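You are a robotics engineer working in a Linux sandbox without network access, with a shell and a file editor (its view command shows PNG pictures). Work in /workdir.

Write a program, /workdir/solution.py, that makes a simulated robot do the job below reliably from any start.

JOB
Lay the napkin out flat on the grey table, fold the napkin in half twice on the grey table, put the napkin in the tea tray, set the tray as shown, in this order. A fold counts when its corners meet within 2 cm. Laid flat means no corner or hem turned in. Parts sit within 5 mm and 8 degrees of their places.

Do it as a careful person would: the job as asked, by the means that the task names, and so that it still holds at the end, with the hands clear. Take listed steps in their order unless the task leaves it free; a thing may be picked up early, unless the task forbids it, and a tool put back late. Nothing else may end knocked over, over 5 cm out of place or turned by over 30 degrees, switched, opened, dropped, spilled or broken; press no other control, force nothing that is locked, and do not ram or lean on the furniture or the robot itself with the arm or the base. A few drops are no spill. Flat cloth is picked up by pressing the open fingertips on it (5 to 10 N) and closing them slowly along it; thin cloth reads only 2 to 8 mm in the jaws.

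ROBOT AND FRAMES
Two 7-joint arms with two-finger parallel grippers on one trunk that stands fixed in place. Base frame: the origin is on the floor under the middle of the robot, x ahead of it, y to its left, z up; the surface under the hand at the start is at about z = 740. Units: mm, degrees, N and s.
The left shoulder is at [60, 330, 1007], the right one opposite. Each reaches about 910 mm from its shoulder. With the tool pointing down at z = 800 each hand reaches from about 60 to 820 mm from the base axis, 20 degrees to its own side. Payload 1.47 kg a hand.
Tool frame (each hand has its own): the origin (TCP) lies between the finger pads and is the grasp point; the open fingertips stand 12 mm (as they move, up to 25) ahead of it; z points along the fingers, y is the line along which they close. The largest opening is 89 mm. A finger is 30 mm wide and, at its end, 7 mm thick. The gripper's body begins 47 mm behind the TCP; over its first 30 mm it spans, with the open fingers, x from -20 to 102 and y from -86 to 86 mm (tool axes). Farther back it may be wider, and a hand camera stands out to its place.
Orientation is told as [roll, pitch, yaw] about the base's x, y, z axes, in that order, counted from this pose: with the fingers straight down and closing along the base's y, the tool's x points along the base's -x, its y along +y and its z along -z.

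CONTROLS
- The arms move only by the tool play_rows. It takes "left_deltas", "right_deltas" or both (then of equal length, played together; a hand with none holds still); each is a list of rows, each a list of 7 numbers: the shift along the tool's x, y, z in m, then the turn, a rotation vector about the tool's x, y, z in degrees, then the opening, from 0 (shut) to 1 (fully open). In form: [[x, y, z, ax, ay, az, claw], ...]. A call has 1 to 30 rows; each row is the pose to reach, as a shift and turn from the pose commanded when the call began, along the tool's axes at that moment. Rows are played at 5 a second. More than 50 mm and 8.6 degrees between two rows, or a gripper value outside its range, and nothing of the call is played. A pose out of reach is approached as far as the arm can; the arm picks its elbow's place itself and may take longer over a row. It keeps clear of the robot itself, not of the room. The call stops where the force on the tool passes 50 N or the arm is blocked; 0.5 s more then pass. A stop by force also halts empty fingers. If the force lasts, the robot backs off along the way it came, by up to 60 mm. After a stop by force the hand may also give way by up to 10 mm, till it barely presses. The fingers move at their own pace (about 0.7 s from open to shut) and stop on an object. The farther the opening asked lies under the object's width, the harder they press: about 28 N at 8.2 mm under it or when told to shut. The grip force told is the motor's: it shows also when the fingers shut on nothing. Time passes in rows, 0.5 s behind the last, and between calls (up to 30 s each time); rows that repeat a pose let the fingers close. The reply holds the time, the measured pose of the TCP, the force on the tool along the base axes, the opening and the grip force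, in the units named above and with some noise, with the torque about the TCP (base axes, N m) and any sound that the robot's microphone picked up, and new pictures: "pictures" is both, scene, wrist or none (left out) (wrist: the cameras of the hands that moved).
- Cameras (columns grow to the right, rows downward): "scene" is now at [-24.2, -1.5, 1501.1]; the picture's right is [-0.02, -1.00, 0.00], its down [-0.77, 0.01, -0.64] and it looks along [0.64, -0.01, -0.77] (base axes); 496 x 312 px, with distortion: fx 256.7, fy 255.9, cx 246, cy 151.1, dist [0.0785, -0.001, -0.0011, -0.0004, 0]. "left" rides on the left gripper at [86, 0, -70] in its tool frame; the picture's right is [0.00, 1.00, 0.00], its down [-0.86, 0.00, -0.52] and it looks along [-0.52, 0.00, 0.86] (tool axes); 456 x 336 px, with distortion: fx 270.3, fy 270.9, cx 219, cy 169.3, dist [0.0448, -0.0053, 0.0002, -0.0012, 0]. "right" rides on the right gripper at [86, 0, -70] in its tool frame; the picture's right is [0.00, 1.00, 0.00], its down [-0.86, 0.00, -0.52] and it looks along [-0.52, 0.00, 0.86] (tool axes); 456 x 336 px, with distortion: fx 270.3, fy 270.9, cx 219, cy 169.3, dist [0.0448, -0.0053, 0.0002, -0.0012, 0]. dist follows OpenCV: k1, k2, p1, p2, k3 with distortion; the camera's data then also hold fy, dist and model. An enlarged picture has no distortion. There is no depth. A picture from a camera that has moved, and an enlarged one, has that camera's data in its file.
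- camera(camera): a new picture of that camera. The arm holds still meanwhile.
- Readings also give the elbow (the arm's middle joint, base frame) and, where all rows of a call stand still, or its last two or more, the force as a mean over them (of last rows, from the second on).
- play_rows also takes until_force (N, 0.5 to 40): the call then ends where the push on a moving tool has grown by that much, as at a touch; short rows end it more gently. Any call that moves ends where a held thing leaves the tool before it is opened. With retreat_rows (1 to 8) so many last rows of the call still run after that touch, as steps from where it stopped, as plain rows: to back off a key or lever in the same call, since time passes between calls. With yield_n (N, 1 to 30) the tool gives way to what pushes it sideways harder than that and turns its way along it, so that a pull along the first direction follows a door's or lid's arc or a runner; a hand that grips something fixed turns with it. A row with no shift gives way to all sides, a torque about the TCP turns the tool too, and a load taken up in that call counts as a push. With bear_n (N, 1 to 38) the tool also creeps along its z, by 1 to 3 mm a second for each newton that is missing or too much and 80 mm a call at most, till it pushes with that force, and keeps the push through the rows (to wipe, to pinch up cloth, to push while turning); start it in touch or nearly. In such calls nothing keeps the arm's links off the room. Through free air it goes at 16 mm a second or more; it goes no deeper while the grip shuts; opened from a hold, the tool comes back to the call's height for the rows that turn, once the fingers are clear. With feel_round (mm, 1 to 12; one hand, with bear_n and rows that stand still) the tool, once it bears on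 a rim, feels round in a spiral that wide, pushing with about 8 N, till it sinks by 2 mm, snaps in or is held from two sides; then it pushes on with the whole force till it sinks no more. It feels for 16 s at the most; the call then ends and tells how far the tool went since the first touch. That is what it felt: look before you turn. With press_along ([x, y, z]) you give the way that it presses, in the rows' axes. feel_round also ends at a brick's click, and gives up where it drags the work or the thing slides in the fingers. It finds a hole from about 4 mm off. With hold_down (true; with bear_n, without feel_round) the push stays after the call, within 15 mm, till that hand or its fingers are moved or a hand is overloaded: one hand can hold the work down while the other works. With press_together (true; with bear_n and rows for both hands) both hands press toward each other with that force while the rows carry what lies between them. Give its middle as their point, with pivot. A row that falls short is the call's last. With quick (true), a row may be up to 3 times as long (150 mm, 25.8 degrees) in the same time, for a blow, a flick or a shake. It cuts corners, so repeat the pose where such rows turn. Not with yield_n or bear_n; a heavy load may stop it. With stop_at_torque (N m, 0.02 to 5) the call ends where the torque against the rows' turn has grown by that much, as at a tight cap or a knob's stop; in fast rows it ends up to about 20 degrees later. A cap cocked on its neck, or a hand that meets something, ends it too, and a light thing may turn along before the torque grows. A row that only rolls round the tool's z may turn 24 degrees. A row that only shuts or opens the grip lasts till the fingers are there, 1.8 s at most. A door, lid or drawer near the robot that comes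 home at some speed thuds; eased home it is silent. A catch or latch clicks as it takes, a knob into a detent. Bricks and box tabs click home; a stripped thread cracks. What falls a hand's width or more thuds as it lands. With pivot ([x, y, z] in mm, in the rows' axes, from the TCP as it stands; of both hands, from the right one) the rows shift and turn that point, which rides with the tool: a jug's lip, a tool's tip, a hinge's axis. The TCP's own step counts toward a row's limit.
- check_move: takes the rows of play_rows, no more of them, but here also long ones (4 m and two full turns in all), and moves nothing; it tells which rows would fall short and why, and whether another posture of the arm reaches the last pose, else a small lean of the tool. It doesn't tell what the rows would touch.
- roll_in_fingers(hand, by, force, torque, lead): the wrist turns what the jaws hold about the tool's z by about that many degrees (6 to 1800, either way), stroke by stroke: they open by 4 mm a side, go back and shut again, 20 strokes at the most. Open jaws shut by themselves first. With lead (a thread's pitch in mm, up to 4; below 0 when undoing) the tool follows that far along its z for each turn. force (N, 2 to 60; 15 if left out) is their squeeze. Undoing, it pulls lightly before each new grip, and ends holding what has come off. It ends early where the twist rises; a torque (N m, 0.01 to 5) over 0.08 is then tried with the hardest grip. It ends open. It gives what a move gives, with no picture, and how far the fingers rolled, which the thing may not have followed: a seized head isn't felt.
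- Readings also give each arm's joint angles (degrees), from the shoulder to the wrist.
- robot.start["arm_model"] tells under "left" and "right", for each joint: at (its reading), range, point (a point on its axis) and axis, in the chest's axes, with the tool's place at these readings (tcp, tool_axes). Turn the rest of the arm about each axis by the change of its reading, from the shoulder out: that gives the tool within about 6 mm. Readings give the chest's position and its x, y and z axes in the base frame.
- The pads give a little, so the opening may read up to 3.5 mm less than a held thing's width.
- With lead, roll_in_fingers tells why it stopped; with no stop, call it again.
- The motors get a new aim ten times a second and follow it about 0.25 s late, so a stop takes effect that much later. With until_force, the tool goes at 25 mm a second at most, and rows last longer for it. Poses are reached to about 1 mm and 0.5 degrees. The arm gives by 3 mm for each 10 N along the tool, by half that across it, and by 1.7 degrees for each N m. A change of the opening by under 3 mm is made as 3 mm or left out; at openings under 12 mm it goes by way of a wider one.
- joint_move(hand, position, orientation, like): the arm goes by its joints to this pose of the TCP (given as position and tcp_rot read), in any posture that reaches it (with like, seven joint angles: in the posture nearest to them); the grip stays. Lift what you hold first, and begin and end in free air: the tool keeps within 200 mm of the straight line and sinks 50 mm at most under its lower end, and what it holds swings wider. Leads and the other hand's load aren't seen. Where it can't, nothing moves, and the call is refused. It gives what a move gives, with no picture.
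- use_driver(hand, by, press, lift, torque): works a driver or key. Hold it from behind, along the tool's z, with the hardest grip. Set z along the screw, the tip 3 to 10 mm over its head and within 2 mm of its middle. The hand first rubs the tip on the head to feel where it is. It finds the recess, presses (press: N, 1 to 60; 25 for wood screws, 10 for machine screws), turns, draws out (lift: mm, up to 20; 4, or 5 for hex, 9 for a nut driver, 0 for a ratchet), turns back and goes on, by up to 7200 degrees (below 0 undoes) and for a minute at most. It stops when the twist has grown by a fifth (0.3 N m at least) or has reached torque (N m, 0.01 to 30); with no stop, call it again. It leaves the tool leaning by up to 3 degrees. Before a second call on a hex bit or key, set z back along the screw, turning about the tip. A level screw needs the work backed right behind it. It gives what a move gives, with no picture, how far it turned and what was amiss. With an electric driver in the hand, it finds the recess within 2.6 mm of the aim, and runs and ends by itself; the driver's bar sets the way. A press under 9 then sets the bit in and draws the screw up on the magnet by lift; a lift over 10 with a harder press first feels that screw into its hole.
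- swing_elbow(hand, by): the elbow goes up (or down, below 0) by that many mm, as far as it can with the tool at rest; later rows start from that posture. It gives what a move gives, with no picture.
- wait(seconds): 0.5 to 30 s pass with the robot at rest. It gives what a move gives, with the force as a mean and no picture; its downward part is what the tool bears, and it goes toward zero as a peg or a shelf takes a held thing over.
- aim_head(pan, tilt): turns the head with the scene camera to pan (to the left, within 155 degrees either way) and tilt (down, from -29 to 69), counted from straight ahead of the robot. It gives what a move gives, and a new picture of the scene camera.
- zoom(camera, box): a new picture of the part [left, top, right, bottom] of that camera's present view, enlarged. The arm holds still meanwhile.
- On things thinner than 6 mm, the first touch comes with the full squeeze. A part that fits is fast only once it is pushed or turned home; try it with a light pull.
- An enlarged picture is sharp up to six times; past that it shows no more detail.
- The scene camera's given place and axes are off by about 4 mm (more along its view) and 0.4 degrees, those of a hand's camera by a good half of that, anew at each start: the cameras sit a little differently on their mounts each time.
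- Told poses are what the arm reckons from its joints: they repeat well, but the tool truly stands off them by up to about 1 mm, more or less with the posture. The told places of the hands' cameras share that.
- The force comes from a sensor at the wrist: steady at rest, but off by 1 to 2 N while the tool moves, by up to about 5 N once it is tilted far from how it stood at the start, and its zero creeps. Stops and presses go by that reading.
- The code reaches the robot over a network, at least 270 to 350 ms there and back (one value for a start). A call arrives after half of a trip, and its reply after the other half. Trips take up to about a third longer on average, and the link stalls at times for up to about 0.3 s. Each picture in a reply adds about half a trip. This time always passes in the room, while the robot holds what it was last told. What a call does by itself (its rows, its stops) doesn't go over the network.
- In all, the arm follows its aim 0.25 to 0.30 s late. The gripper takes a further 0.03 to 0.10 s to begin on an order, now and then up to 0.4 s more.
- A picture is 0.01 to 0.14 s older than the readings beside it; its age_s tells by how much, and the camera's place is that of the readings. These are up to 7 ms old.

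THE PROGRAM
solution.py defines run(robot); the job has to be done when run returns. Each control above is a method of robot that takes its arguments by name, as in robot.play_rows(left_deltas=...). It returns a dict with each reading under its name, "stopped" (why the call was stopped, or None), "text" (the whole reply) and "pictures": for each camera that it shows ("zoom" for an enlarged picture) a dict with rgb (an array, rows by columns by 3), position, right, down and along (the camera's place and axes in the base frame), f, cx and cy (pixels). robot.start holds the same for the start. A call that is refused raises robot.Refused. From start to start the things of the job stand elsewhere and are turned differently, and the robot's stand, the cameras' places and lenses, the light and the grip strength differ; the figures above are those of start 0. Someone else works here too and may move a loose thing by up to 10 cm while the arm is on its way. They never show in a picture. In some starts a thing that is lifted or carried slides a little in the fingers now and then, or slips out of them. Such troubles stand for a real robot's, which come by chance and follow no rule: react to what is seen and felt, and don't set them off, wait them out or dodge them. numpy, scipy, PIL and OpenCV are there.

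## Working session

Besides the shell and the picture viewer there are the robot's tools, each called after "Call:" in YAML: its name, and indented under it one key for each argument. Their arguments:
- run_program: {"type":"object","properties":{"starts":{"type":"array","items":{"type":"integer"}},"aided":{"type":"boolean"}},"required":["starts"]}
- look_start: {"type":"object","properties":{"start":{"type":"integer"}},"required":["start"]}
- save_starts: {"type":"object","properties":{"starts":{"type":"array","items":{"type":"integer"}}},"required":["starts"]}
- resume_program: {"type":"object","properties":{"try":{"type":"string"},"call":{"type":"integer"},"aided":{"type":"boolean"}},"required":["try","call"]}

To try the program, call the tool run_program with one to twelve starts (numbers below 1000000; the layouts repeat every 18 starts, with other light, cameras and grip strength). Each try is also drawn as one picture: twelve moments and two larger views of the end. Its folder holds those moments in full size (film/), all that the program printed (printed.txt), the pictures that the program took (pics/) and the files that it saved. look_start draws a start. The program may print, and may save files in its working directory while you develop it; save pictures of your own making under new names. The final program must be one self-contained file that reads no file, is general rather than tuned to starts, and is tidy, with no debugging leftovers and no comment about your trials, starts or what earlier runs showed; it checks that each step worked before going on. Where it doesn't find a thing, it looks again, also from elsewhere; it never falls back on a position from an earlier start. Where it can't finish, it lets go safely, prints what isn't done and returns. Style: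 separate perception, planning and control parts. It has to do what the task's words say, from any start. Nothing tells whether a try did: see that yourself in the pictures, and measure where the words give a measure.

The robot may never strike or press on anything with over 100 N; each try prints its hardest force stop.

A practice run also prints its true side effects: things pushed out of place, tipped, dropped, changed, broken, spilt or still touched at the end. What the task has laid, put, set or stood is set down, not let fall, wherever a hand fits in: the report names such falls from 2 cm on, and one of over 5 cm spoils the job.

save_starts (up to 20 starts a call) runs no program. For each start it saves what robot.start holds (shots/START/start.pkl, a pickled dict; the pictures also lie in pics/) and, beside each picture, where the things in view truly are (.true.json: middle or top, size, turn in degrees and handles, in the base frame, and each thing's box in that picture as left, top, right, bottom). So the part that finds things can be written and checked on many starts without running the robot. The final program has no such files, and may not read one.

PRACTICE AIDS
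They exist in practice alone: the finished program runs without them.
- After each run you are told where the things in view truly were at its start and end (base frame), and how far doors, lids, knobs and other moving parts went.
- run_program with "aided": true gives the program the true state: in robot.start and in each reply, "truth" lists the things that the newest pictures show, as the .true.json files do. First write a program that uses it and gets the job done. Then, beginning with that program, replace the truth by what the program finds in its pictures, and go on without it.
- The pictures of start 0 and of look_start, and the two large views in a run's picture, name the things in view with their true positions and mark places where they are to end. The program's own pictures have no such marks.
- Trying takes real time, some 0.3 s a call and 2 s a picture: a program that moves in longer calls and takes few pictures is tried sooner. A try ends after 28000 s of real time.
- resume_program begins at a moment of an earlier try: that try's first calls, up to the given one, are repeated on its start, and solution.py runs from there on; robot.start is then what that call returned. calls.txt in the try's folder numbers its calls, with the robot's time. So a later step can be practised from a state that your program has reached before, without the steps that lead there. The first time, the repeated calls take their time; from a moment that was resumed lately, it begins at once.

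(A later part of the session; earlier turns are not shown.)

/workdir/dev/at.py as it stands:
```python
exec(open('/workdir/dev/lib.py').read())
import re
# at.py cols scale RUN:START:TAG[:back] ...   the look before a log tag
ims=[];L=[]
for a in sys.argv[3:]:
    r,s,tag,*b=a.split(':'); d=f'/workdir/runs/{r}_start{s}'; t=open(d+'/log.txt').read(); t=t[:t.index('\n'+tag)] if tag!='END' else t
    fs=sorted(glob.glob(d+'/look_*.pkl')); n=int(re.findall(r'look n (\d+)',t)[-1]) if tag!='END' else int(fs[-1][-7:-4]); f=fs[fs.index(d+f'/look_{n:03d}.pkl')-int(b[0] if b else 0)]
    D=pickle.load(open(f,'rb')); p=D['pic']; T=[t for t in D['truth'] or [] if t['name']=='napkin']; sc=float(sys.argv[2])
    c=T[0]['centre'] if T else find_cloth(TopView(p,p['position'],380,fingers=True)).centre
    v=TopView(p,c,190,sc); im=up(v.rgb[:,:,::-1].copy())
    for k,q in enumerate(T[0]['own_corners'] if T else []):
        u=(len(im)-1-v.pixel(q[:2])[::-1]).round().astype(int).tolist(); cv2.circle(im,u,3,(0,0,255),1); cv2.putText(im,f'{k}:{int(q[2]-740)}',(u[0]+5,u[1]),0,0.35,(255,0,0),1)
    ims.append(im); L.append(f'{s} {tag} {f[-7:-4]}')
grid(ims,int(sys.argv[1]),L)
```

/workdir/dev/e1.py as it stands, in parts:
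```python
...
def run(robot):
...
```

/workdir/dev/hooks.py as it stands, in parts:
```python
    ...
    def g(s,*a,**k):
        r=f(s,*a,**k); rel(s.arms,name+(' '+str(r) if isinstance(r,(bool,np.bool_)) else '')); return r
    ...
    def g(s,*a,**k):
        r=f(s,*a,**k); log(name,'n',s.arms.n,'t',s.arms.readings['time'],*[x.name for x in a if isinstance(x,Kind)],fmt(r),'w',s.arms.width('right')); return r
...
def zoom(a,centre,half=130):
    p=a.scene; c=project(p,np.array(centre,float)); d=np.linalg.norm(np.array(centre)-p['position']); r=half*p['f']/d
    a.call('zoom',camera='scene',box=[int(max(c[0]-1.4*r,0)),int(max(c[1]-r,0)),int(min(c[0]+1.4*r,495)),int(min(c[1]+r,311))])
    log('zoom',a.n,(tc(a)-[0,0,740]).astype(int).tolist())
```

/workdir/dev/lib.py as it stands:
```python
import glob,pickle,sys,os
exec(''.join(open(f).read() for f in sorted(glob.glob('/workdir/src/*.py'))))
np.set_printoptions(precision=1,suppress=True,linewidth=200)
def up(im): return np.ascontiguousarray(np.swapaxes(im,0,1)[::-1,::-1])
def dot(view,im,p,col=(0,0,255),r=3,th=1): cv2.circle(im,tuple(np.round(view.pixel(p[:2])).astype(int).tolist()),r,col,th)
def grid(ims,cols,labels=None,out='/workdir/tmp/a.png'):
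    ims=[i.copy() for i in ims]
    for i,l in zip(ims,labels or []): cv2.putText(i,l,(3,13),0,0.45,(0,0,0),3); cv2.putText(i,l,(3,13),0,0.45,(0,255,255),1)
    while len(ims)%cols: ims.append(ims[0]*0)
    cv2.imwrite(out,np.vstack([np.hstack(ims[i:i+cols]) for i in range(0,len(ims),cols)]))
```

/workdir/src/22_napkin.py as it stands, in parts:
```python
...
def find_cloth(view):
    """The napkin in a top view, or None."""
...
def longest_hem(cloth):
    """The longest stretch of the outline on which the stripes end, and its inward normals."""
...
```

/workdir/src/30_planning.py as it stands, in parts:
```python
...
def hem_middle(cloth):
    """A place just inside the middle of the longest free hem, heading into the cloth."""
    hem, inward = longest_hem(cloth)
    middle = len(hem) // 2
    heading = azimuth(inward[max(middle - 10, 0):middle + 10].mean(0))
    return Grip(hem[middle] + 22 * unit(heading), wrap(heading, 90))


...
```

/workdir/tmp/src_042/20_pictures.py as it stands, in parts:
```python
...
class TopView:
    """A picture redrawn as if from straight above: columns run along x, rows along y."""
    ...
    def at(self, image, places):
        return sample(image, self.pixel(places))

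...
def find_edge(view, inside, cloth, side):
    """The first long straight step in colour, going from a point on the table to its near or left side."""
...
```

```bash
cd /workdir && for s in 111 115 120 122 125; do grep -E "^(scoop|lift_pack|hand_over|zoom|lay_in)" runs/043_start$s/log.txt | tail -5 | sed 's/, /,/g' | cut -c1-130; done; python3 - <<'E'
exec(open('/workdir/dev/lib.py').read())
ims=[];L=[]
for s in (111,120,122,125):
    ims.append(cv2.resize(cv2.imread(sorted(glob.glob(f'/workdir/runs/043_start{s}/pics/*zoom.png'))[0]),(320,240),interpolation=cv2.INTER_AREA)); L.append(str(s))
for s in (111,120,122,125):
    D=pickle.load(open(sorted(glob.glob(f'/workdir/runs/043_start{s}/look_*.pkl'))[-1],'rb')); ims.append(cv2.resize(D['pic']['rgb'][:,:,::-1],(320,240),interpolation=cv2.INTER_AREA)); L.append(str(s))
grid(ims,4,L)
E
```

```text
scoop n 76 t 192.3 [[397,340,1],[391,346,6],[395,346,1],[392,349,3]] 0.27 757.0 w 3.6 88.8
lift_pack n 77 t 195.0 [[362,420,18],[361,406,26],[362,425,23],[367,422,24]] 0.08 967.0 w 2.8 88.8
hand_over n 82 t 217.2 [[399,125,31],[402,128,40],[384,117,38],[395,122,35]] 0.08 955.0 w 29.5 3.2
zoom 83 [[399,125,31],[402,128,40],[385,117,38],[395,123,35]]
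lay_in n 86 t 228.8 [[525,-217,7],[519,-223,11],[533,-222,7],[527,-219,7]] 0.25 779.0 w 29.5 22.0
scoop n 99 t 262.9 [[343,388,4],[354,386,0],[334,95,1],[337,97,2]] 0.48 760.0 w 2.0 88.7
scoop n 117 t 309.5 [[453,201,2],[455,212,7],[441,196,1],[443,198,2]] 0.27 770.0 w 10.4 88.7
lift_pack n 118 t 312.3 [[423,275,20],[404,255,34],[420,278,15],[423,277,17]] 0.1 958.0 w 8.8 88.7
scoop n 107 t 302.1 [[498,294,1],[512,307,7],[495,299,1],[492,299,1]] 0.27 756.0 w 4.5 88.5
lift_pack n 108 t 305.0 [[463,375,17],[467,365,28],[464,386,21],[462,386,22]] 0.09 959.0 w 3.5 88.5
hand_over n 113 t 326.3 [[518,32,25],[530,34,38],[507,39,32],[510,46,29]] 0.09 947.0 w 29.7 2.4
zoom 114 [[519,32,25],[532,34,39],[509,39,32],[512,46,29]]
lay_in n 117 t 337.8 [[674,-282,18],[666,-290,15],[668,-291,6],[666,-283,13]] 0.25 775.0 w 29.7 22.4
scoop n 76 t 182.4 [[451,253,2],[446,259,5],[452,254,1],[442,257,1]] 0.25 760.0 w 3.6 88.8
lift_pack n 77 t 185.0 [[422,316,28],[418,302,38],[414,330,29],[422,327,29]] 0.09 962.0 w 2.8 88.8
hand_over n 82 t 208.1 [[485,66,44],[494,41,63],[456,69,45],[486,77,44]] 0.1 954.0 w 30.0 2.4
zoom 83 [[485,67,44],[493,41,63],[456,69,45],[486,77,44]]
lay_in n 86 t 219.6 [[607,-356,7],[632,-374,7],[619,-367,6],[603,-360,6]] 0.21 778.0 w 30.0 22.4
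scoop n 162 t 423.5 [[399,287,4],[398,290,6],[399,287,1],[400,288,2]] 0.26 751.0 w 3.5 88.9
lift_pack n 163 t 426.6 [[378,363,11],[377,358,15],[376,377,11],[378,377,12]] 0.09 957.0 w 2.4 88.9
hand_over n 168 t 447.7 [[429,14,21],[432,21,24],[409,26,20],[411,28,21]] 0.09 944.0 w 29.7 2.4
zoom 169 [[433,14,21],[435,21,24],[413,25,20],[414,27,21]]
lay_in n 172 t 459.1 [[583,-278,19],[578,-279,22],[578,-282,9],[570,-281,18]] 0.23 774.0 w 29.7 22.4
```

View /workdir/tmp/a.png

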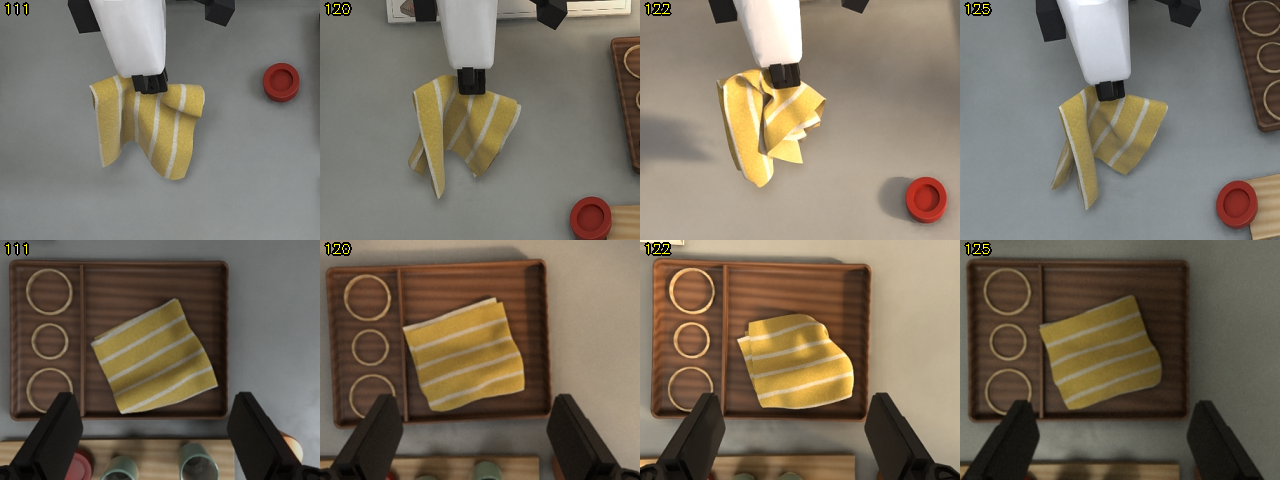

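```bash
cd /workdir && python3 dev/at.py 5 1.45 043:108:scoop 043:108:END 043:115:GAPS2 043:115:END 043:117:END  && cp tmp/a.png tmp/b.png; sed -n '/^GAPS1/,$p' runs/043_start108/log.txt | head -8 | sed 's/, /,/g' | cut -c1-130; sed -n '/^GAPS1/,$p' runs/043_start115/log.txt | head -12 | sed 's/, /,/g' | cut -c1-130; grep ^sheet runs/043_start118/log.txt | awk '{$1="";print}' | sed 's/.*\] \[/[/' | tr '\n' '|'; python3 - <<'E'
import subprocess,cv2,numpy as np
subprocess.run('python3 dev/at.py 5 1.45 043:118:END:8 043:118:END:6 043:118:END:4 043:118:END:2 043:118:END',shell=True)
cv2.imwrite('tmp/a.png',np.vstack([cv2.imread('tmp/b.png'),cv2.imread('tmp/a.png')]))
E
```

```text
GAPS1 [12.2  6.8] [[-8,-7,6],[-3,-6,1]]
look n 99 t 248.7 [[436,588,-1],[444,583,-21],[437,298,1],[434,293,2]] 0.49 752.0 w 88.7 88.7
sheet [507.8 437.3] [146.3 284.8] -1.4 4.9 3.0 True 2
scoop n 101 t 257.6 [[438,588,6],[443,580,-23],[437,298,1],[434,293,2]] 0.48 752.0 w 1.6 88.7
look n 106 t 269.8 [[437,294,3],[404,470,0],[434,289,1],[433,279,2]] 0.34 776.0 w 88.7 88.7
sheet [491.9 396. ] [171.1 239.8] 2.0 69.3 44.5 True 3
GAPS2 [179.1  10.1] [[3,5,2],[-1,-10,1]]
Traceback (most recent call last):
GAPS1 [8.8 3.3] [[-8,3,2],[3,1,1]]
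look n 97 t 254.4 [[343,389,-12],[351,386,-12],[334,95,1],[337,97,2]] 0.48 758.0 w 88.7 88.7
sheet [405.4 239.7] [145.9 293.1] 0.6 10.7 3.1 True 2
scoop n 99 t 262.9 [[343,388,4],[354,386,0],[334,95,1],[337,97,2]] 0.48 760.0 w 2.0 88.7
look n 104 t 275.4 [[346,90,2],[354,96,7],[334,94,1],[337,95,2]] 0.26 772.0 w 88.4 88.7
sheet [405.9 167. ] [149.4 149.7] 2.3 7.6 5.5 True 2
GAPS2 21.0 [[12,-4,1],[20,2,6],[0,0,0],[3,1,1]]
left edge 0.8506449064810226
survey n 107 t 280.8 Tray(centre=array([ 608.6,-416. ]),row=np.float64(-0.27863888671032555)) w 88.7
look n 115 t 296.5 [[452,200,2],[454,210,7],[441,196,1],[443,198,2]] 0.26 770.0 w 88.4 88.7
sheet [444.7 298.1] [149.9 150.2] 44.1 7.5 7.1 True 2
scoop n 117 t 309.5 [[453,201,2],[455,212,7],[441,196,1],[443,198,2]] 0.27 770.0 w 10.4 88.7
[190.7 210. ] 40.7 58.3 37.7 True 1|[260.7 187.3] -19.3 67.1 36.2 True 1|[237.6 267.1] -18.4 76.6 57.1 True 1|[275. 267.7] -13.6 57.1 23.6 True 1|[268.3 254.1] -19.0 39.7 15.6 True 1|[269.6 268.6] -23.6 34.7 18.3 True 1|[272.5 257.9] -15.0 24.4 11.5 True 3|[275.9 283. ] -7.4 59.3 40.6 False 1|[271.6 282. ] -3.6 49.4 19.8 False 1|[273.7 253.5] 16.8 45.2 16.4 True 3|[262.4 259.9] 11.4 50.8 20.1 True 1|[249.5 275.8] -4.8 22.9 16.3 True 3|[281.1 283.1] -6.3 26.0 15.3 True 3|[280.3 285.4] -6.2 8.5 12.4 False 3|[273.3 284.1] -3.9 9.7 12.5 False 3|[264.4 281.1] 5.2 22.9 16.3 True 3|[270.9 280. ] 3.4 33.3 18.3 True 3|[264.2 283.3] -1.0 29.3 16.7 True 1|[280.8 284.7] -8.2 20.9 13.6 True 3|[284.6 286.2] -7.0 9.1 14.0 False 3|
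```

View /workdir/tmp/a.png

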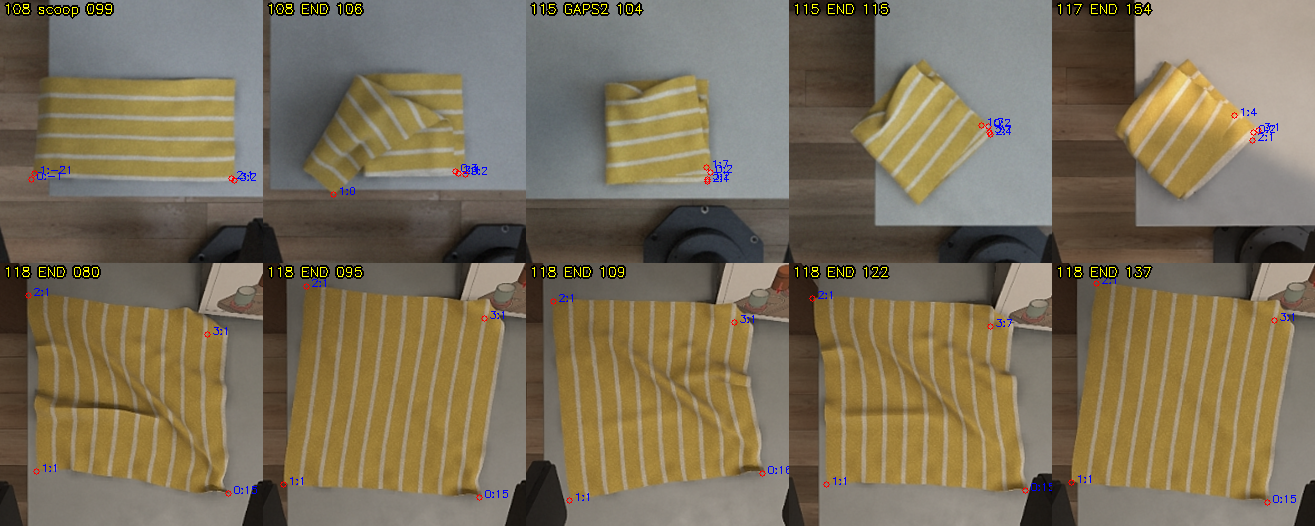

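```bash
cd /workdir && python3 dev/at.py 5 1.45 043:118:END:19 043:118:END:18 043:118:END:17 043:118:END:16 043:118:END:15; for r in 042 043 046; do for d in runs/$r*; do echo -n "${d##*start}:$(sed '/^FLAT\|^TRIAL/,$d' $d/log.txt | grep -c '^look'):$(sed '/^FLAT\|^TRIAL/,$d' $d/log.txt | grep '^sheet' | tail -1 | awk '{print $NF}') "; done; echo; done
```

```text
102:4:2 107:7:2 72:7:2 75:5:2 76:7:2 77:7:2 80:9:2 82:7:2 91:7:2 92:7:2 96:7:2 99:8:2 
108:7:2 109:6:2 111:5:2 113:7:2 115:7:2 116:8:2 117:6:2 118:20:3 120:4:2 121:7:2 122:5:2 125:7:2 
110:10:2 111:5:2 112:7:2 114:7:2 119:7:2 120:4:2 122:6:2 123:7:2 124:7:2 128:7:2 130:7:2 132:6:2 
```

View /workdir/tmp/a.png

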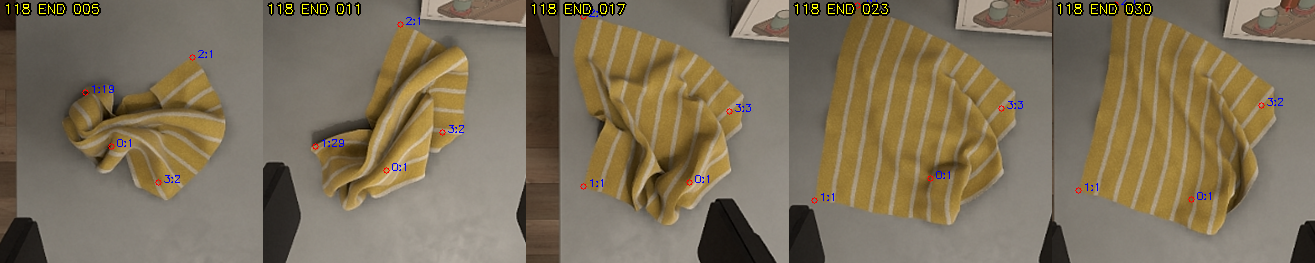

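```bash
cd /workdir && cat > tmp/t10.py <<'E'
exec(open('/workdir/dev/lib.py').read())
ims=[];L=[]
for d in ('043_start118','042_start82','043_start109','046_start124','046_start110'):
    f=sorted(glob.glob(f'/workdir/runs/{d}/look_*.pkl'))[0]; D=pickle.load(open(f,'rb')); p=D['pic']; c=find_cloth(TopView(p,p['position'],380,fingers=True))
    hem,_=longest_hem(c); g=hem_middle(c); print(d,g,len(hem)*2)
    v=TopView(p,c.centre,170,1.3); im=v.rgb[:,:,::-1].copy()
    for q in hem: dot(v,im,q,(255,0,0),1)
    dot(v,im,g.place); ims.append(up(im)); L.append(d)
grid(ims,5,L)
E
python3 tmp/t10.py; grep -E "^(room|look)" runs/043_start118/log.txt | head -3; sed -n 4,12p runs/043_start118/calls.txt | tr '\n' '|'
```

```text
043_start118 Grip(place=array([527.3,  87.7]), heading=63.731742425561094) 294
042_start82 Grip(place=array([524. ,  84.9]), heading=65.2868226785111) 296
043_start109 Grip(place=array([673.2, 235.3]), heading=169.95580784084086) 134
046_start124 Grip(place=array([538.8, 166.7]), heading=86.75091780157805) 250
046_start110 Grip(place=array([540.7, 212.1]), heading=105.73325732963417) 304
look n 5 t 10.9 [[509, 224, 1], [587, 261, 19], [638, 106, 1], [457, 156, 2]] 0.34 797.0 w 88.7 88.7
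room [540. 850.  42. 363.] [310. 696. -77. 365.]
look n 11 t 24.6 [[572, 166, 1], [607, 268, 29], [784, 145, 1], [627, 85, 2]] 0.38 795.0 w 88.7 88.7
4 10.9 s joint_move|5 11.2 s camera|6 14.9 s play_rows|7 19.2 s play_rows|8 20.6 s play_rows|9 23.1 s joint_move|10 24.6 s play_rows|11 24.9 s camera|12 29.9 s play_rows|
```

View /workdir/tmp/a.png

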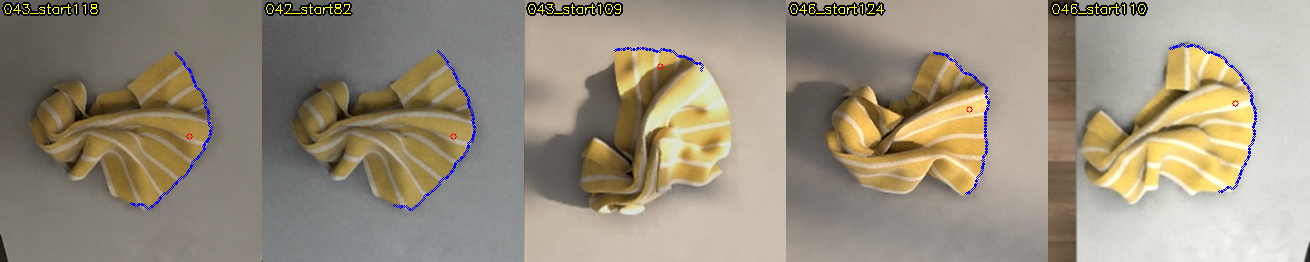

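```bash
cd /workdir && grep -h "^room" runs/04[23]*/log.txt | python3 -c "
import sys,re,numpy as np
for l in sys.stdin:
    v=np.array([float(x) for x in re.findall(r'-?\d+\.?\d*',l)]); print((v[:4]-v[4:]).astype(int).tolist(),end=' ')
"; cat > tmp/t11.py <<'E'
exec(open('/workdir/dev/lib.py').read())
D=pickle.load(open('/workdir/runs/043_start118/pic_003.pkl','rb')); p=D['pic']
v=TopView(p,p['position'],420,fingers=True); c=find_cloth(v); print(c.centre,find_edge(v,c.centre,c.mask,'near'))
im=v.rgb[:,:,::-1].copy(); im[~v.seen]//=3
cv2.imwrite('/workdir/tmp/a.png',np.hstack([cv2.resize(up(im),(420,420),interpolation=cv2.INTER_AREA),cv2.resize(p['rgb'][:,:,::-1],(570,420))]))
E
python3 tmp/t11.py
```

```text
[1, 0, -2, -5] [-1, -2, -12, -5] [-2, -3, -6, -4] [1, 0, 1, -2] [3, 2, -1, 0] [3, 2, 0, 5] [3, 2, 7, 1] [-2, -3, 0, -2] [4, 3, 0, 0] [4, 3, 0, -2] [-1, -2, 0, -2] [1, 0, 0, -1] [-1, -2, 2, 3] [0, -1, 0, -3] [-2, -3, 1, -2] [-1, -2, 0, 1] [-6, -7, 0, 1] [1, 0, 4, 1] [2, 1, 0, 1] [230, 154, 119, -2] [1, 0, -2, 1] [2, 1, 0, 0] [5, 4, 1, 1] [2, 1, -11, -3] [535.6 162. ] Edge(offset=np.float64(540.5459607431984), slope=np.float64(-0.0043781097155814845))
```

View /workdir/tmp/a.png

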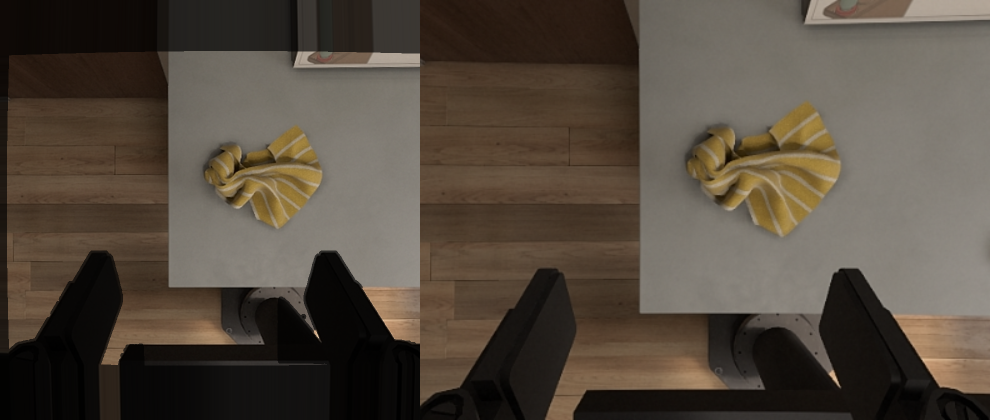

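```bash
cd /workdir && wc -l src/*.py dev/*.py && cat src/00_head.py src/10_geometry.py src/20_pictures.py
```

```text
   36 src/00_head.py
  121 src/10_geometry.py
  130 src/20_pictures.py
  159 src/22_napkin.py
  182 src/24_tea_set.py
   94 src/30_planning.py
   36 src/32_tea_plan.py
  132 src/40_control.py
  241 src/50_napkin_steps.py
  178 src/52_tray_steps.py
   14 dev/at.py
  205 dev/base.py
   60 dev/e030.py
   41 dev/e1.py
   28 dev/e_full.py
   12 dev/e_tray.py
   12 dev/heaps.py
   87 dev/hooks.py
   13 dev/ik.py
   10 dev/lib.py
   16 dev/looks.py
   15 dev/mont.py
    6 dev/pics.py
    5 dev/trials.py
    5 dev/zooms.py
 1838 total
"""Lay a napkin flat, fold it twice, put it in the tea tray and set the tray.

Parts: geometry, perception, planning, control, and the steps of the job.
Lengths are in mm, angles in degrees, places in the robot's base frame.
"""
from collections import namedtuple
from contextlib import suppress
from functools import partial

import cv2
import numpy as np
from scipy import ndimage, optimize
from scipy.spatial.transform import Rotation

HANDS = ("left", "right")
SIDE = {"left": 1, "right": -1}
SHOULDER = {"left": np.array([60.0, 330.0, 1007.0]), "right": np.array([60.0, -330.0, 1007.0])}
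HAND_CAMERA = np.array([86.0, 0.0, -70.0])  # in the tool's frame
CAMERA_SLANT = 31.0                         # between the hand camera's view and the fingers
FULL_OPEN = 88.8
TABLE = 740.0                               # height of the table's top
NAPKIN = 294.0                              # side of the napkin
HEM_STRIPE = 6.0                            # width of the white stripe along one hem
CORNERS = np.array([(1, 1), (-1, 1), (-1, -1), (1, -1)])
TRAY_SIZE = (230.0, 320.0)
TRAY_FLOOR = 5.0                            # over the table


class Failed(Exception):
    """A step of the job could not be done."""


class Slipped(Failed):
    """What a hand held has left it."""


# ----------------------------------------------------------------------------
# Geometry
#
# A pose is an array [x, y, z, heading, lean_x, lean_y, opening]. The heading is the
# side on which the hand's camera sits, the lean is the way the fingers point away
# from straight down. Poses of this form can be blended linearly.
# ----------------------------------------------------------------------------

def unit(degrees):
    return np.array([np.cos(np.radians(degrees)), np.sin(np.radians(degrees))])


def azimuth(v):
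    return float(np.degrees(np.arctan2(v[1], v[0])))


def wrap(degrees, around=0.0):
    return (degrees - around + 180.0) % 360.0 - 180.0 + around


def distance(a, b):
    return float(np.linalg.norm(np.asarray(a, float) - b))


def leaning(lean):
    return Rotation.from_rotvec([lean[1], -lean[0], 0.0], degrees=True)


def tool_axes(heading, lean):
    """The tool's x, y and z as the columns of a matrix."""
    turn = leaning(lean) * Rotation.from_euler("z", heading, degrees=True)
    return turn.as_matrix() @ np.diag([1.0, -1.0, -1.0])


def axes_of(pose):
    return tool_axes(pose[3], pose[4:6])


def heading_and_lean(axes):
    along = axes[:, 2]
    lean = np.degrees(np.arctan2(np.hypot(*along[:2]), -along[2])) * unit(azimuth(along))
    return azimuth(leaning(lean).inv().apply(axes[:, 0])), lean


def finger_length(opening):
    """How far the fingertips stand ahead of the TCP: the fingers swing on links."""
    return np.sqrt(62.0 ** 2 - ((opening - 13.0) / 2) ** 2) - 36.8


def tcp_at(point, heading, lean=(0, 0), opening=0.0):
    return np.array([*point, heading, *lean, opening], float)


def pinch_at(point, heading, lean=(0, 0), opening=0.0):
    """The pose in which the fingertips, once shut, meet at the point."""
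    return tcp_at(point - tool_axes(heading, lean)[:, 2] * finger_length(0.0), heading, lean, opening)


def tips_at(point, heading, lean=(0, 0), opening=0.0):
    """The pose with the fingertips on either side of the point, their lowest edge at its height."""
    axes = tool_axes(heading, lean)
    tcp = point - axes[:, 2] * finger_length(opening)
    tcp[2] += 13.0 * abs(axes[2, 0]) + (opening / 2 + 5.0) * abs(axes[2, 1])
    return tcp_at(tcp, heading, lean, opening)


def camera_at(point, heading):
    """The pose in which the hand's camera is at the point and looks straight down."""
    lean = CAMERA_SLANT * unit(heading)
    return tcp_at(point - tool_axes(heading, lean) @ HAND_CAMERA, heading, lean, FULL_OPEN)


def over_table(xy, height):
    return np.array([xy[0], xy[1], TABLE + height])


def shifted(pose, by):
    return pose + np.r_[by, 0, 0, 0, 0]


def opened(pose, opening):
    return np.r_[pose[:6], opening]


def lean_to_reach(hand, point, spare=15.0):
    """The least lean, away from the shoulder, with which the fingertips reach the point."""
    out = point[:2] - SHOULDER[hand][:2]
    for degrees in range(61):
        cos, sin = unit(degrees)
        wrist = (np.hypot(*out) - 76 * cos - 272 * sin, point[2] + 272 * cos - 76 * sin - SHOULDER[hand][2])
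        if np.hypot(*wrist) < 648.0 - spare:
            break
    return degrees * unit(azimuth(out))


def arm_span(hand, pose):
    """How far the wrist is from the shoulder: the arm works well between 250 and 620."""
    along = axes_of(pose)[:, 2]
    wrist = pose[:3] - 247 * along - SHOULDER[hand]
    aside = np.linalg.norm(np.cross(wrist, along))
    return float(np.hypot(wrist @ along, aside - 76))


def hand_balls(pose):
    """Centres and radii of balls that wrap the fingers, the gripper, its camera and the wrist."""
    half = pose[6] / 2
    balls = [(92, 0, -78, 26), (62, 0, -110, 16), (-55, 0, -150, 25), (0, 0, -170, 48), (0, 0, -220, 52),
             (0, 0, -265, 55)]
    for side in (-1, 1):
        balls += [(0, side * (half + 4), 8, 18), (0, side * (half + 22), -40, 26), (0, side * 28, -80, 42),
                  (0, side * 28, -125, 42)]
    balls = np.array(balls, float)
    return pose[:3] + balls[:, :3] @ axes_of(pose).T, balls[:, 3]


def gap_between(pose, other):
    (centres, radii), (other_centres, other_radii) = hand_balls(pose), hand_balls(other)
    spans = np.linalg.norm(centres[:, None] - other_centres[None], axis=2)
    return float((spans - radii[:, None] - other_radii[None]).min())


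# ----------------------------------------------------------------------------
# Perception: pictures and the table
# ----------------------------------------------------------------------------

def project(picture, points):
    """Pixel places of points given in the base frame."""
    rays = np.asarray(points, float) - picture["position"]
    depth = np.maximum(rays @ picture["along"], 1e-3)
    x, y = rays @ picture["right"] / depth, rays @ picture["down"] / depth
    k1, k2, p1, p2, k3 = picture.get("dist", (0,) * 5)
    r2 = np.minimum(x * x + y * y, 4.0)
    gain = 1 + r2 * (k1 + r2 * (k2 + r2 * k3))
    x, y = (x * gain + 2 * p1 * x * y + p2 * (r2 + 2 * x * x), y * gain + p1 * (r2 + 2 * y * y) + 2 * p2 * x * y)
    return np.stack([picture["cx"] + picture["f"] * x, picture["cy"] + picture.get("fy", picture["f"]) * y], -1)


def sample(image, pixels):
    """The image's values at any array of pixel places."""
    coordinates = [pixels[..., 1], pixels[..., 0]]
    if image.ndim == 2:
        return ndimage.map_coordinates(image, coordinates, output=float, order=1, mode="nearest")
    return np.stack([sample(image[..., k], pixels) for k in range(image.shape[2])], -1)


def tones(rgb):
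    """Logarithms of brightness, red over green and green over blue: shade shifts only the first."""
    red, green, blue = np.moveaxis(np.log(np.asarray(rgb, np.float32) + 4), -1, 0)
    return np.stack([green, red - green, green - blue], -1)


def disc(radius):
    return cv2.getStructuringElement(cv2.MORPH_ELLIPSE, (2 * int(radius) + 1,) * 2)


def grown(mask, by):
    """The mask grown, or shrunk for a negative number, by so many pixels."""
    return (cv2.dilate if by > 0 else cv2.erode)(mask.astype(np.uint8), disc(abs(by))) > 0


def blobs(mask, least_area=1):
    """The mask's connected pieces, the largest first."""
    count, labels, stats, _ = cv2.connectedComponentsWithStats(mask.astype(np.uint8))
    areas = stats[:, cv2.CC_STAT_AREA]
    return [labels == k for k in sorted(range(1, count), key=lambda k: -areas[k]) if areas[k] >= least_area]


def fit_line(along, across, tolerance):
    """Offset and slope of the line through most of the points, and the share of them on it."""
    slopes = np.linspace(-0.12, 0.12, 49)
    misses = [np.median(abs(across - s * along - np.median(across - s * along))) for s in slopes]
    slope = slopes[int(np.argmin(misses))]
    offset = np.median(across - slope * along)
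    for _ in range(3):
        near = abs(across - offset - slope * along) < tolerance
        if near.sum() > 5:
            slope, offset = np.polyfit(along[near], across[near], 1)
    return offset, slope, near.mean()


class TopView:
    """A picture redrawn as if from straight above: columns run along x, rows along y."""

    def __init__(self, picture, centre, half, scale=1.0, height=TABLE, fingers=False):
        self.picture, self.scale, self.height = picture, scale, height
        self.origin = np.asarray(centre[:2], float) - half
        steps = np.arange(0, 2 * half, scale)
        self.x, self.y = np.meshgrid(self.origin[0] + steps, self.origin[1] + steps)
        pixels = project(picture, np.stack([self.x, self.y, np.full_like(self.x, height)], -1)).astype(np.float32)
        column, row = pixels[..., 0], pixels[..., 1]
        rows, columns = picture["rgb"].shape[:2]
        self.seen = (column > 1) & (column < columns - 2) & (row > 1) & (row < rows - 2)
        self.rgb = cv2.remap(picture["rgb"], column, row, cv2.INTER_CUBIC, borderMode=cv2.BORDER_REPLICATE)
        self.tones = tones(cv2.GaussianBlur(self.rgb.astype(np.float32), (0, 0), 0.8))
        if fingers:
            beside = (row > 0.6 * rows) & (abs(column - picture["cx"]) > 0.16 * columns)
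            black = (self.tones[..., 0] < np.median(self.tones[..., 0][self.seen]) - 0.6) & (self.tones[..., 1] < 0.25)
            self.seen &= ~grown(beside & black, 5 / scale)

    def place(self, pixels):
        return self.origin + np.asarray(pixels, float) * self.scale

    def pixel(self, places):
        return (np.asarray(places, float) - self.origin) / self.scale

    def at(self, image, places):
        return sample(image, self.pixel(places))

    def places(self, mask):
        return np.stack([self.x[mask], self.y[mask]], 1)


class Edge(namedtuple("Edge", "offset slope")):
    """An edge of the table: x as a function of y for the near one, y of x for the left one."""

    def __call__(self, along):
        return self.offset + self.slope * along


def find_edge(view, inside, cloth, side):
    """The first long straight step in colour, going from a point on the table to its near or left side."""
    arrange = (lambda a: a[:, ::-1]) if side == "near" else (lambda a: np.swapaxes(a, 0, 1))
    outward, along = (view.x, view.y) if side == "near" else (view.y, view.x)
    start = inside[0 if side == "near" else 1]
    outward, along = arrange(outward)[0], arrange(along)[:, 0]
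    colours = ndimage.gaussian_filter(arrange(view.tones) * [1.0, 2.0, 2.0], (2, 0, 0))
    step = np.linalg.norm(ndimage.gaussian_filter1d(colours, 1.5, axis=1, order=1), axis=2) / view.scale
    usable = arrange(grown(view.seen, -4) & ~grown(cloth, 14 / view.scale))
    strong = ndimage.maximum_filter1d(step > 0.035, 5, axis=1) & usable
    first = int(np.argmin(abs(outward - start)))
    rows = np.arange(len(along))
    best = []
    for slope in np.linspace(-0.1, 0.1, 21):
        columns = np.arange(len(outward))[None] + np.round(slope * (rows - rows.mean())).astype(int)[:, None]
        columns = np.clip(columns, 0, len(outward) - 1)
        hits = strong[rows[:, None], columns].sum(0) * view.scale
        room = usable[rows[:, None], columns].sum(0) * view.scale
        best += [(k, hits[k], columns[:, k]) for k in np.flatnonzero((hits > 120) & (hits > 0.55 * room)) if k > first]
    if not best:
        return None
    nearest = min(k for k, _, _ in best)
    line = max((c for c in best if c[0] < nearest + 16 / view.scale), key=lambda c: c[1])[2]
    points = []
    for row in np.flatnonzero(strong[rows, line]):
        window = np.arange(max(line[row] - 5, 0), min(line[row] + 6, len(outward)))
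        weights = np.maximum(step[row, window] - 0.6 * step[row, window].max(), 0)
        points.append((along[row], np.average(outward[window], weights=weights + 1e-9)))
    offset, slope, _ = fit_line(*np.transpose(points), 1.5)
    return Edge(offset, slope)
```

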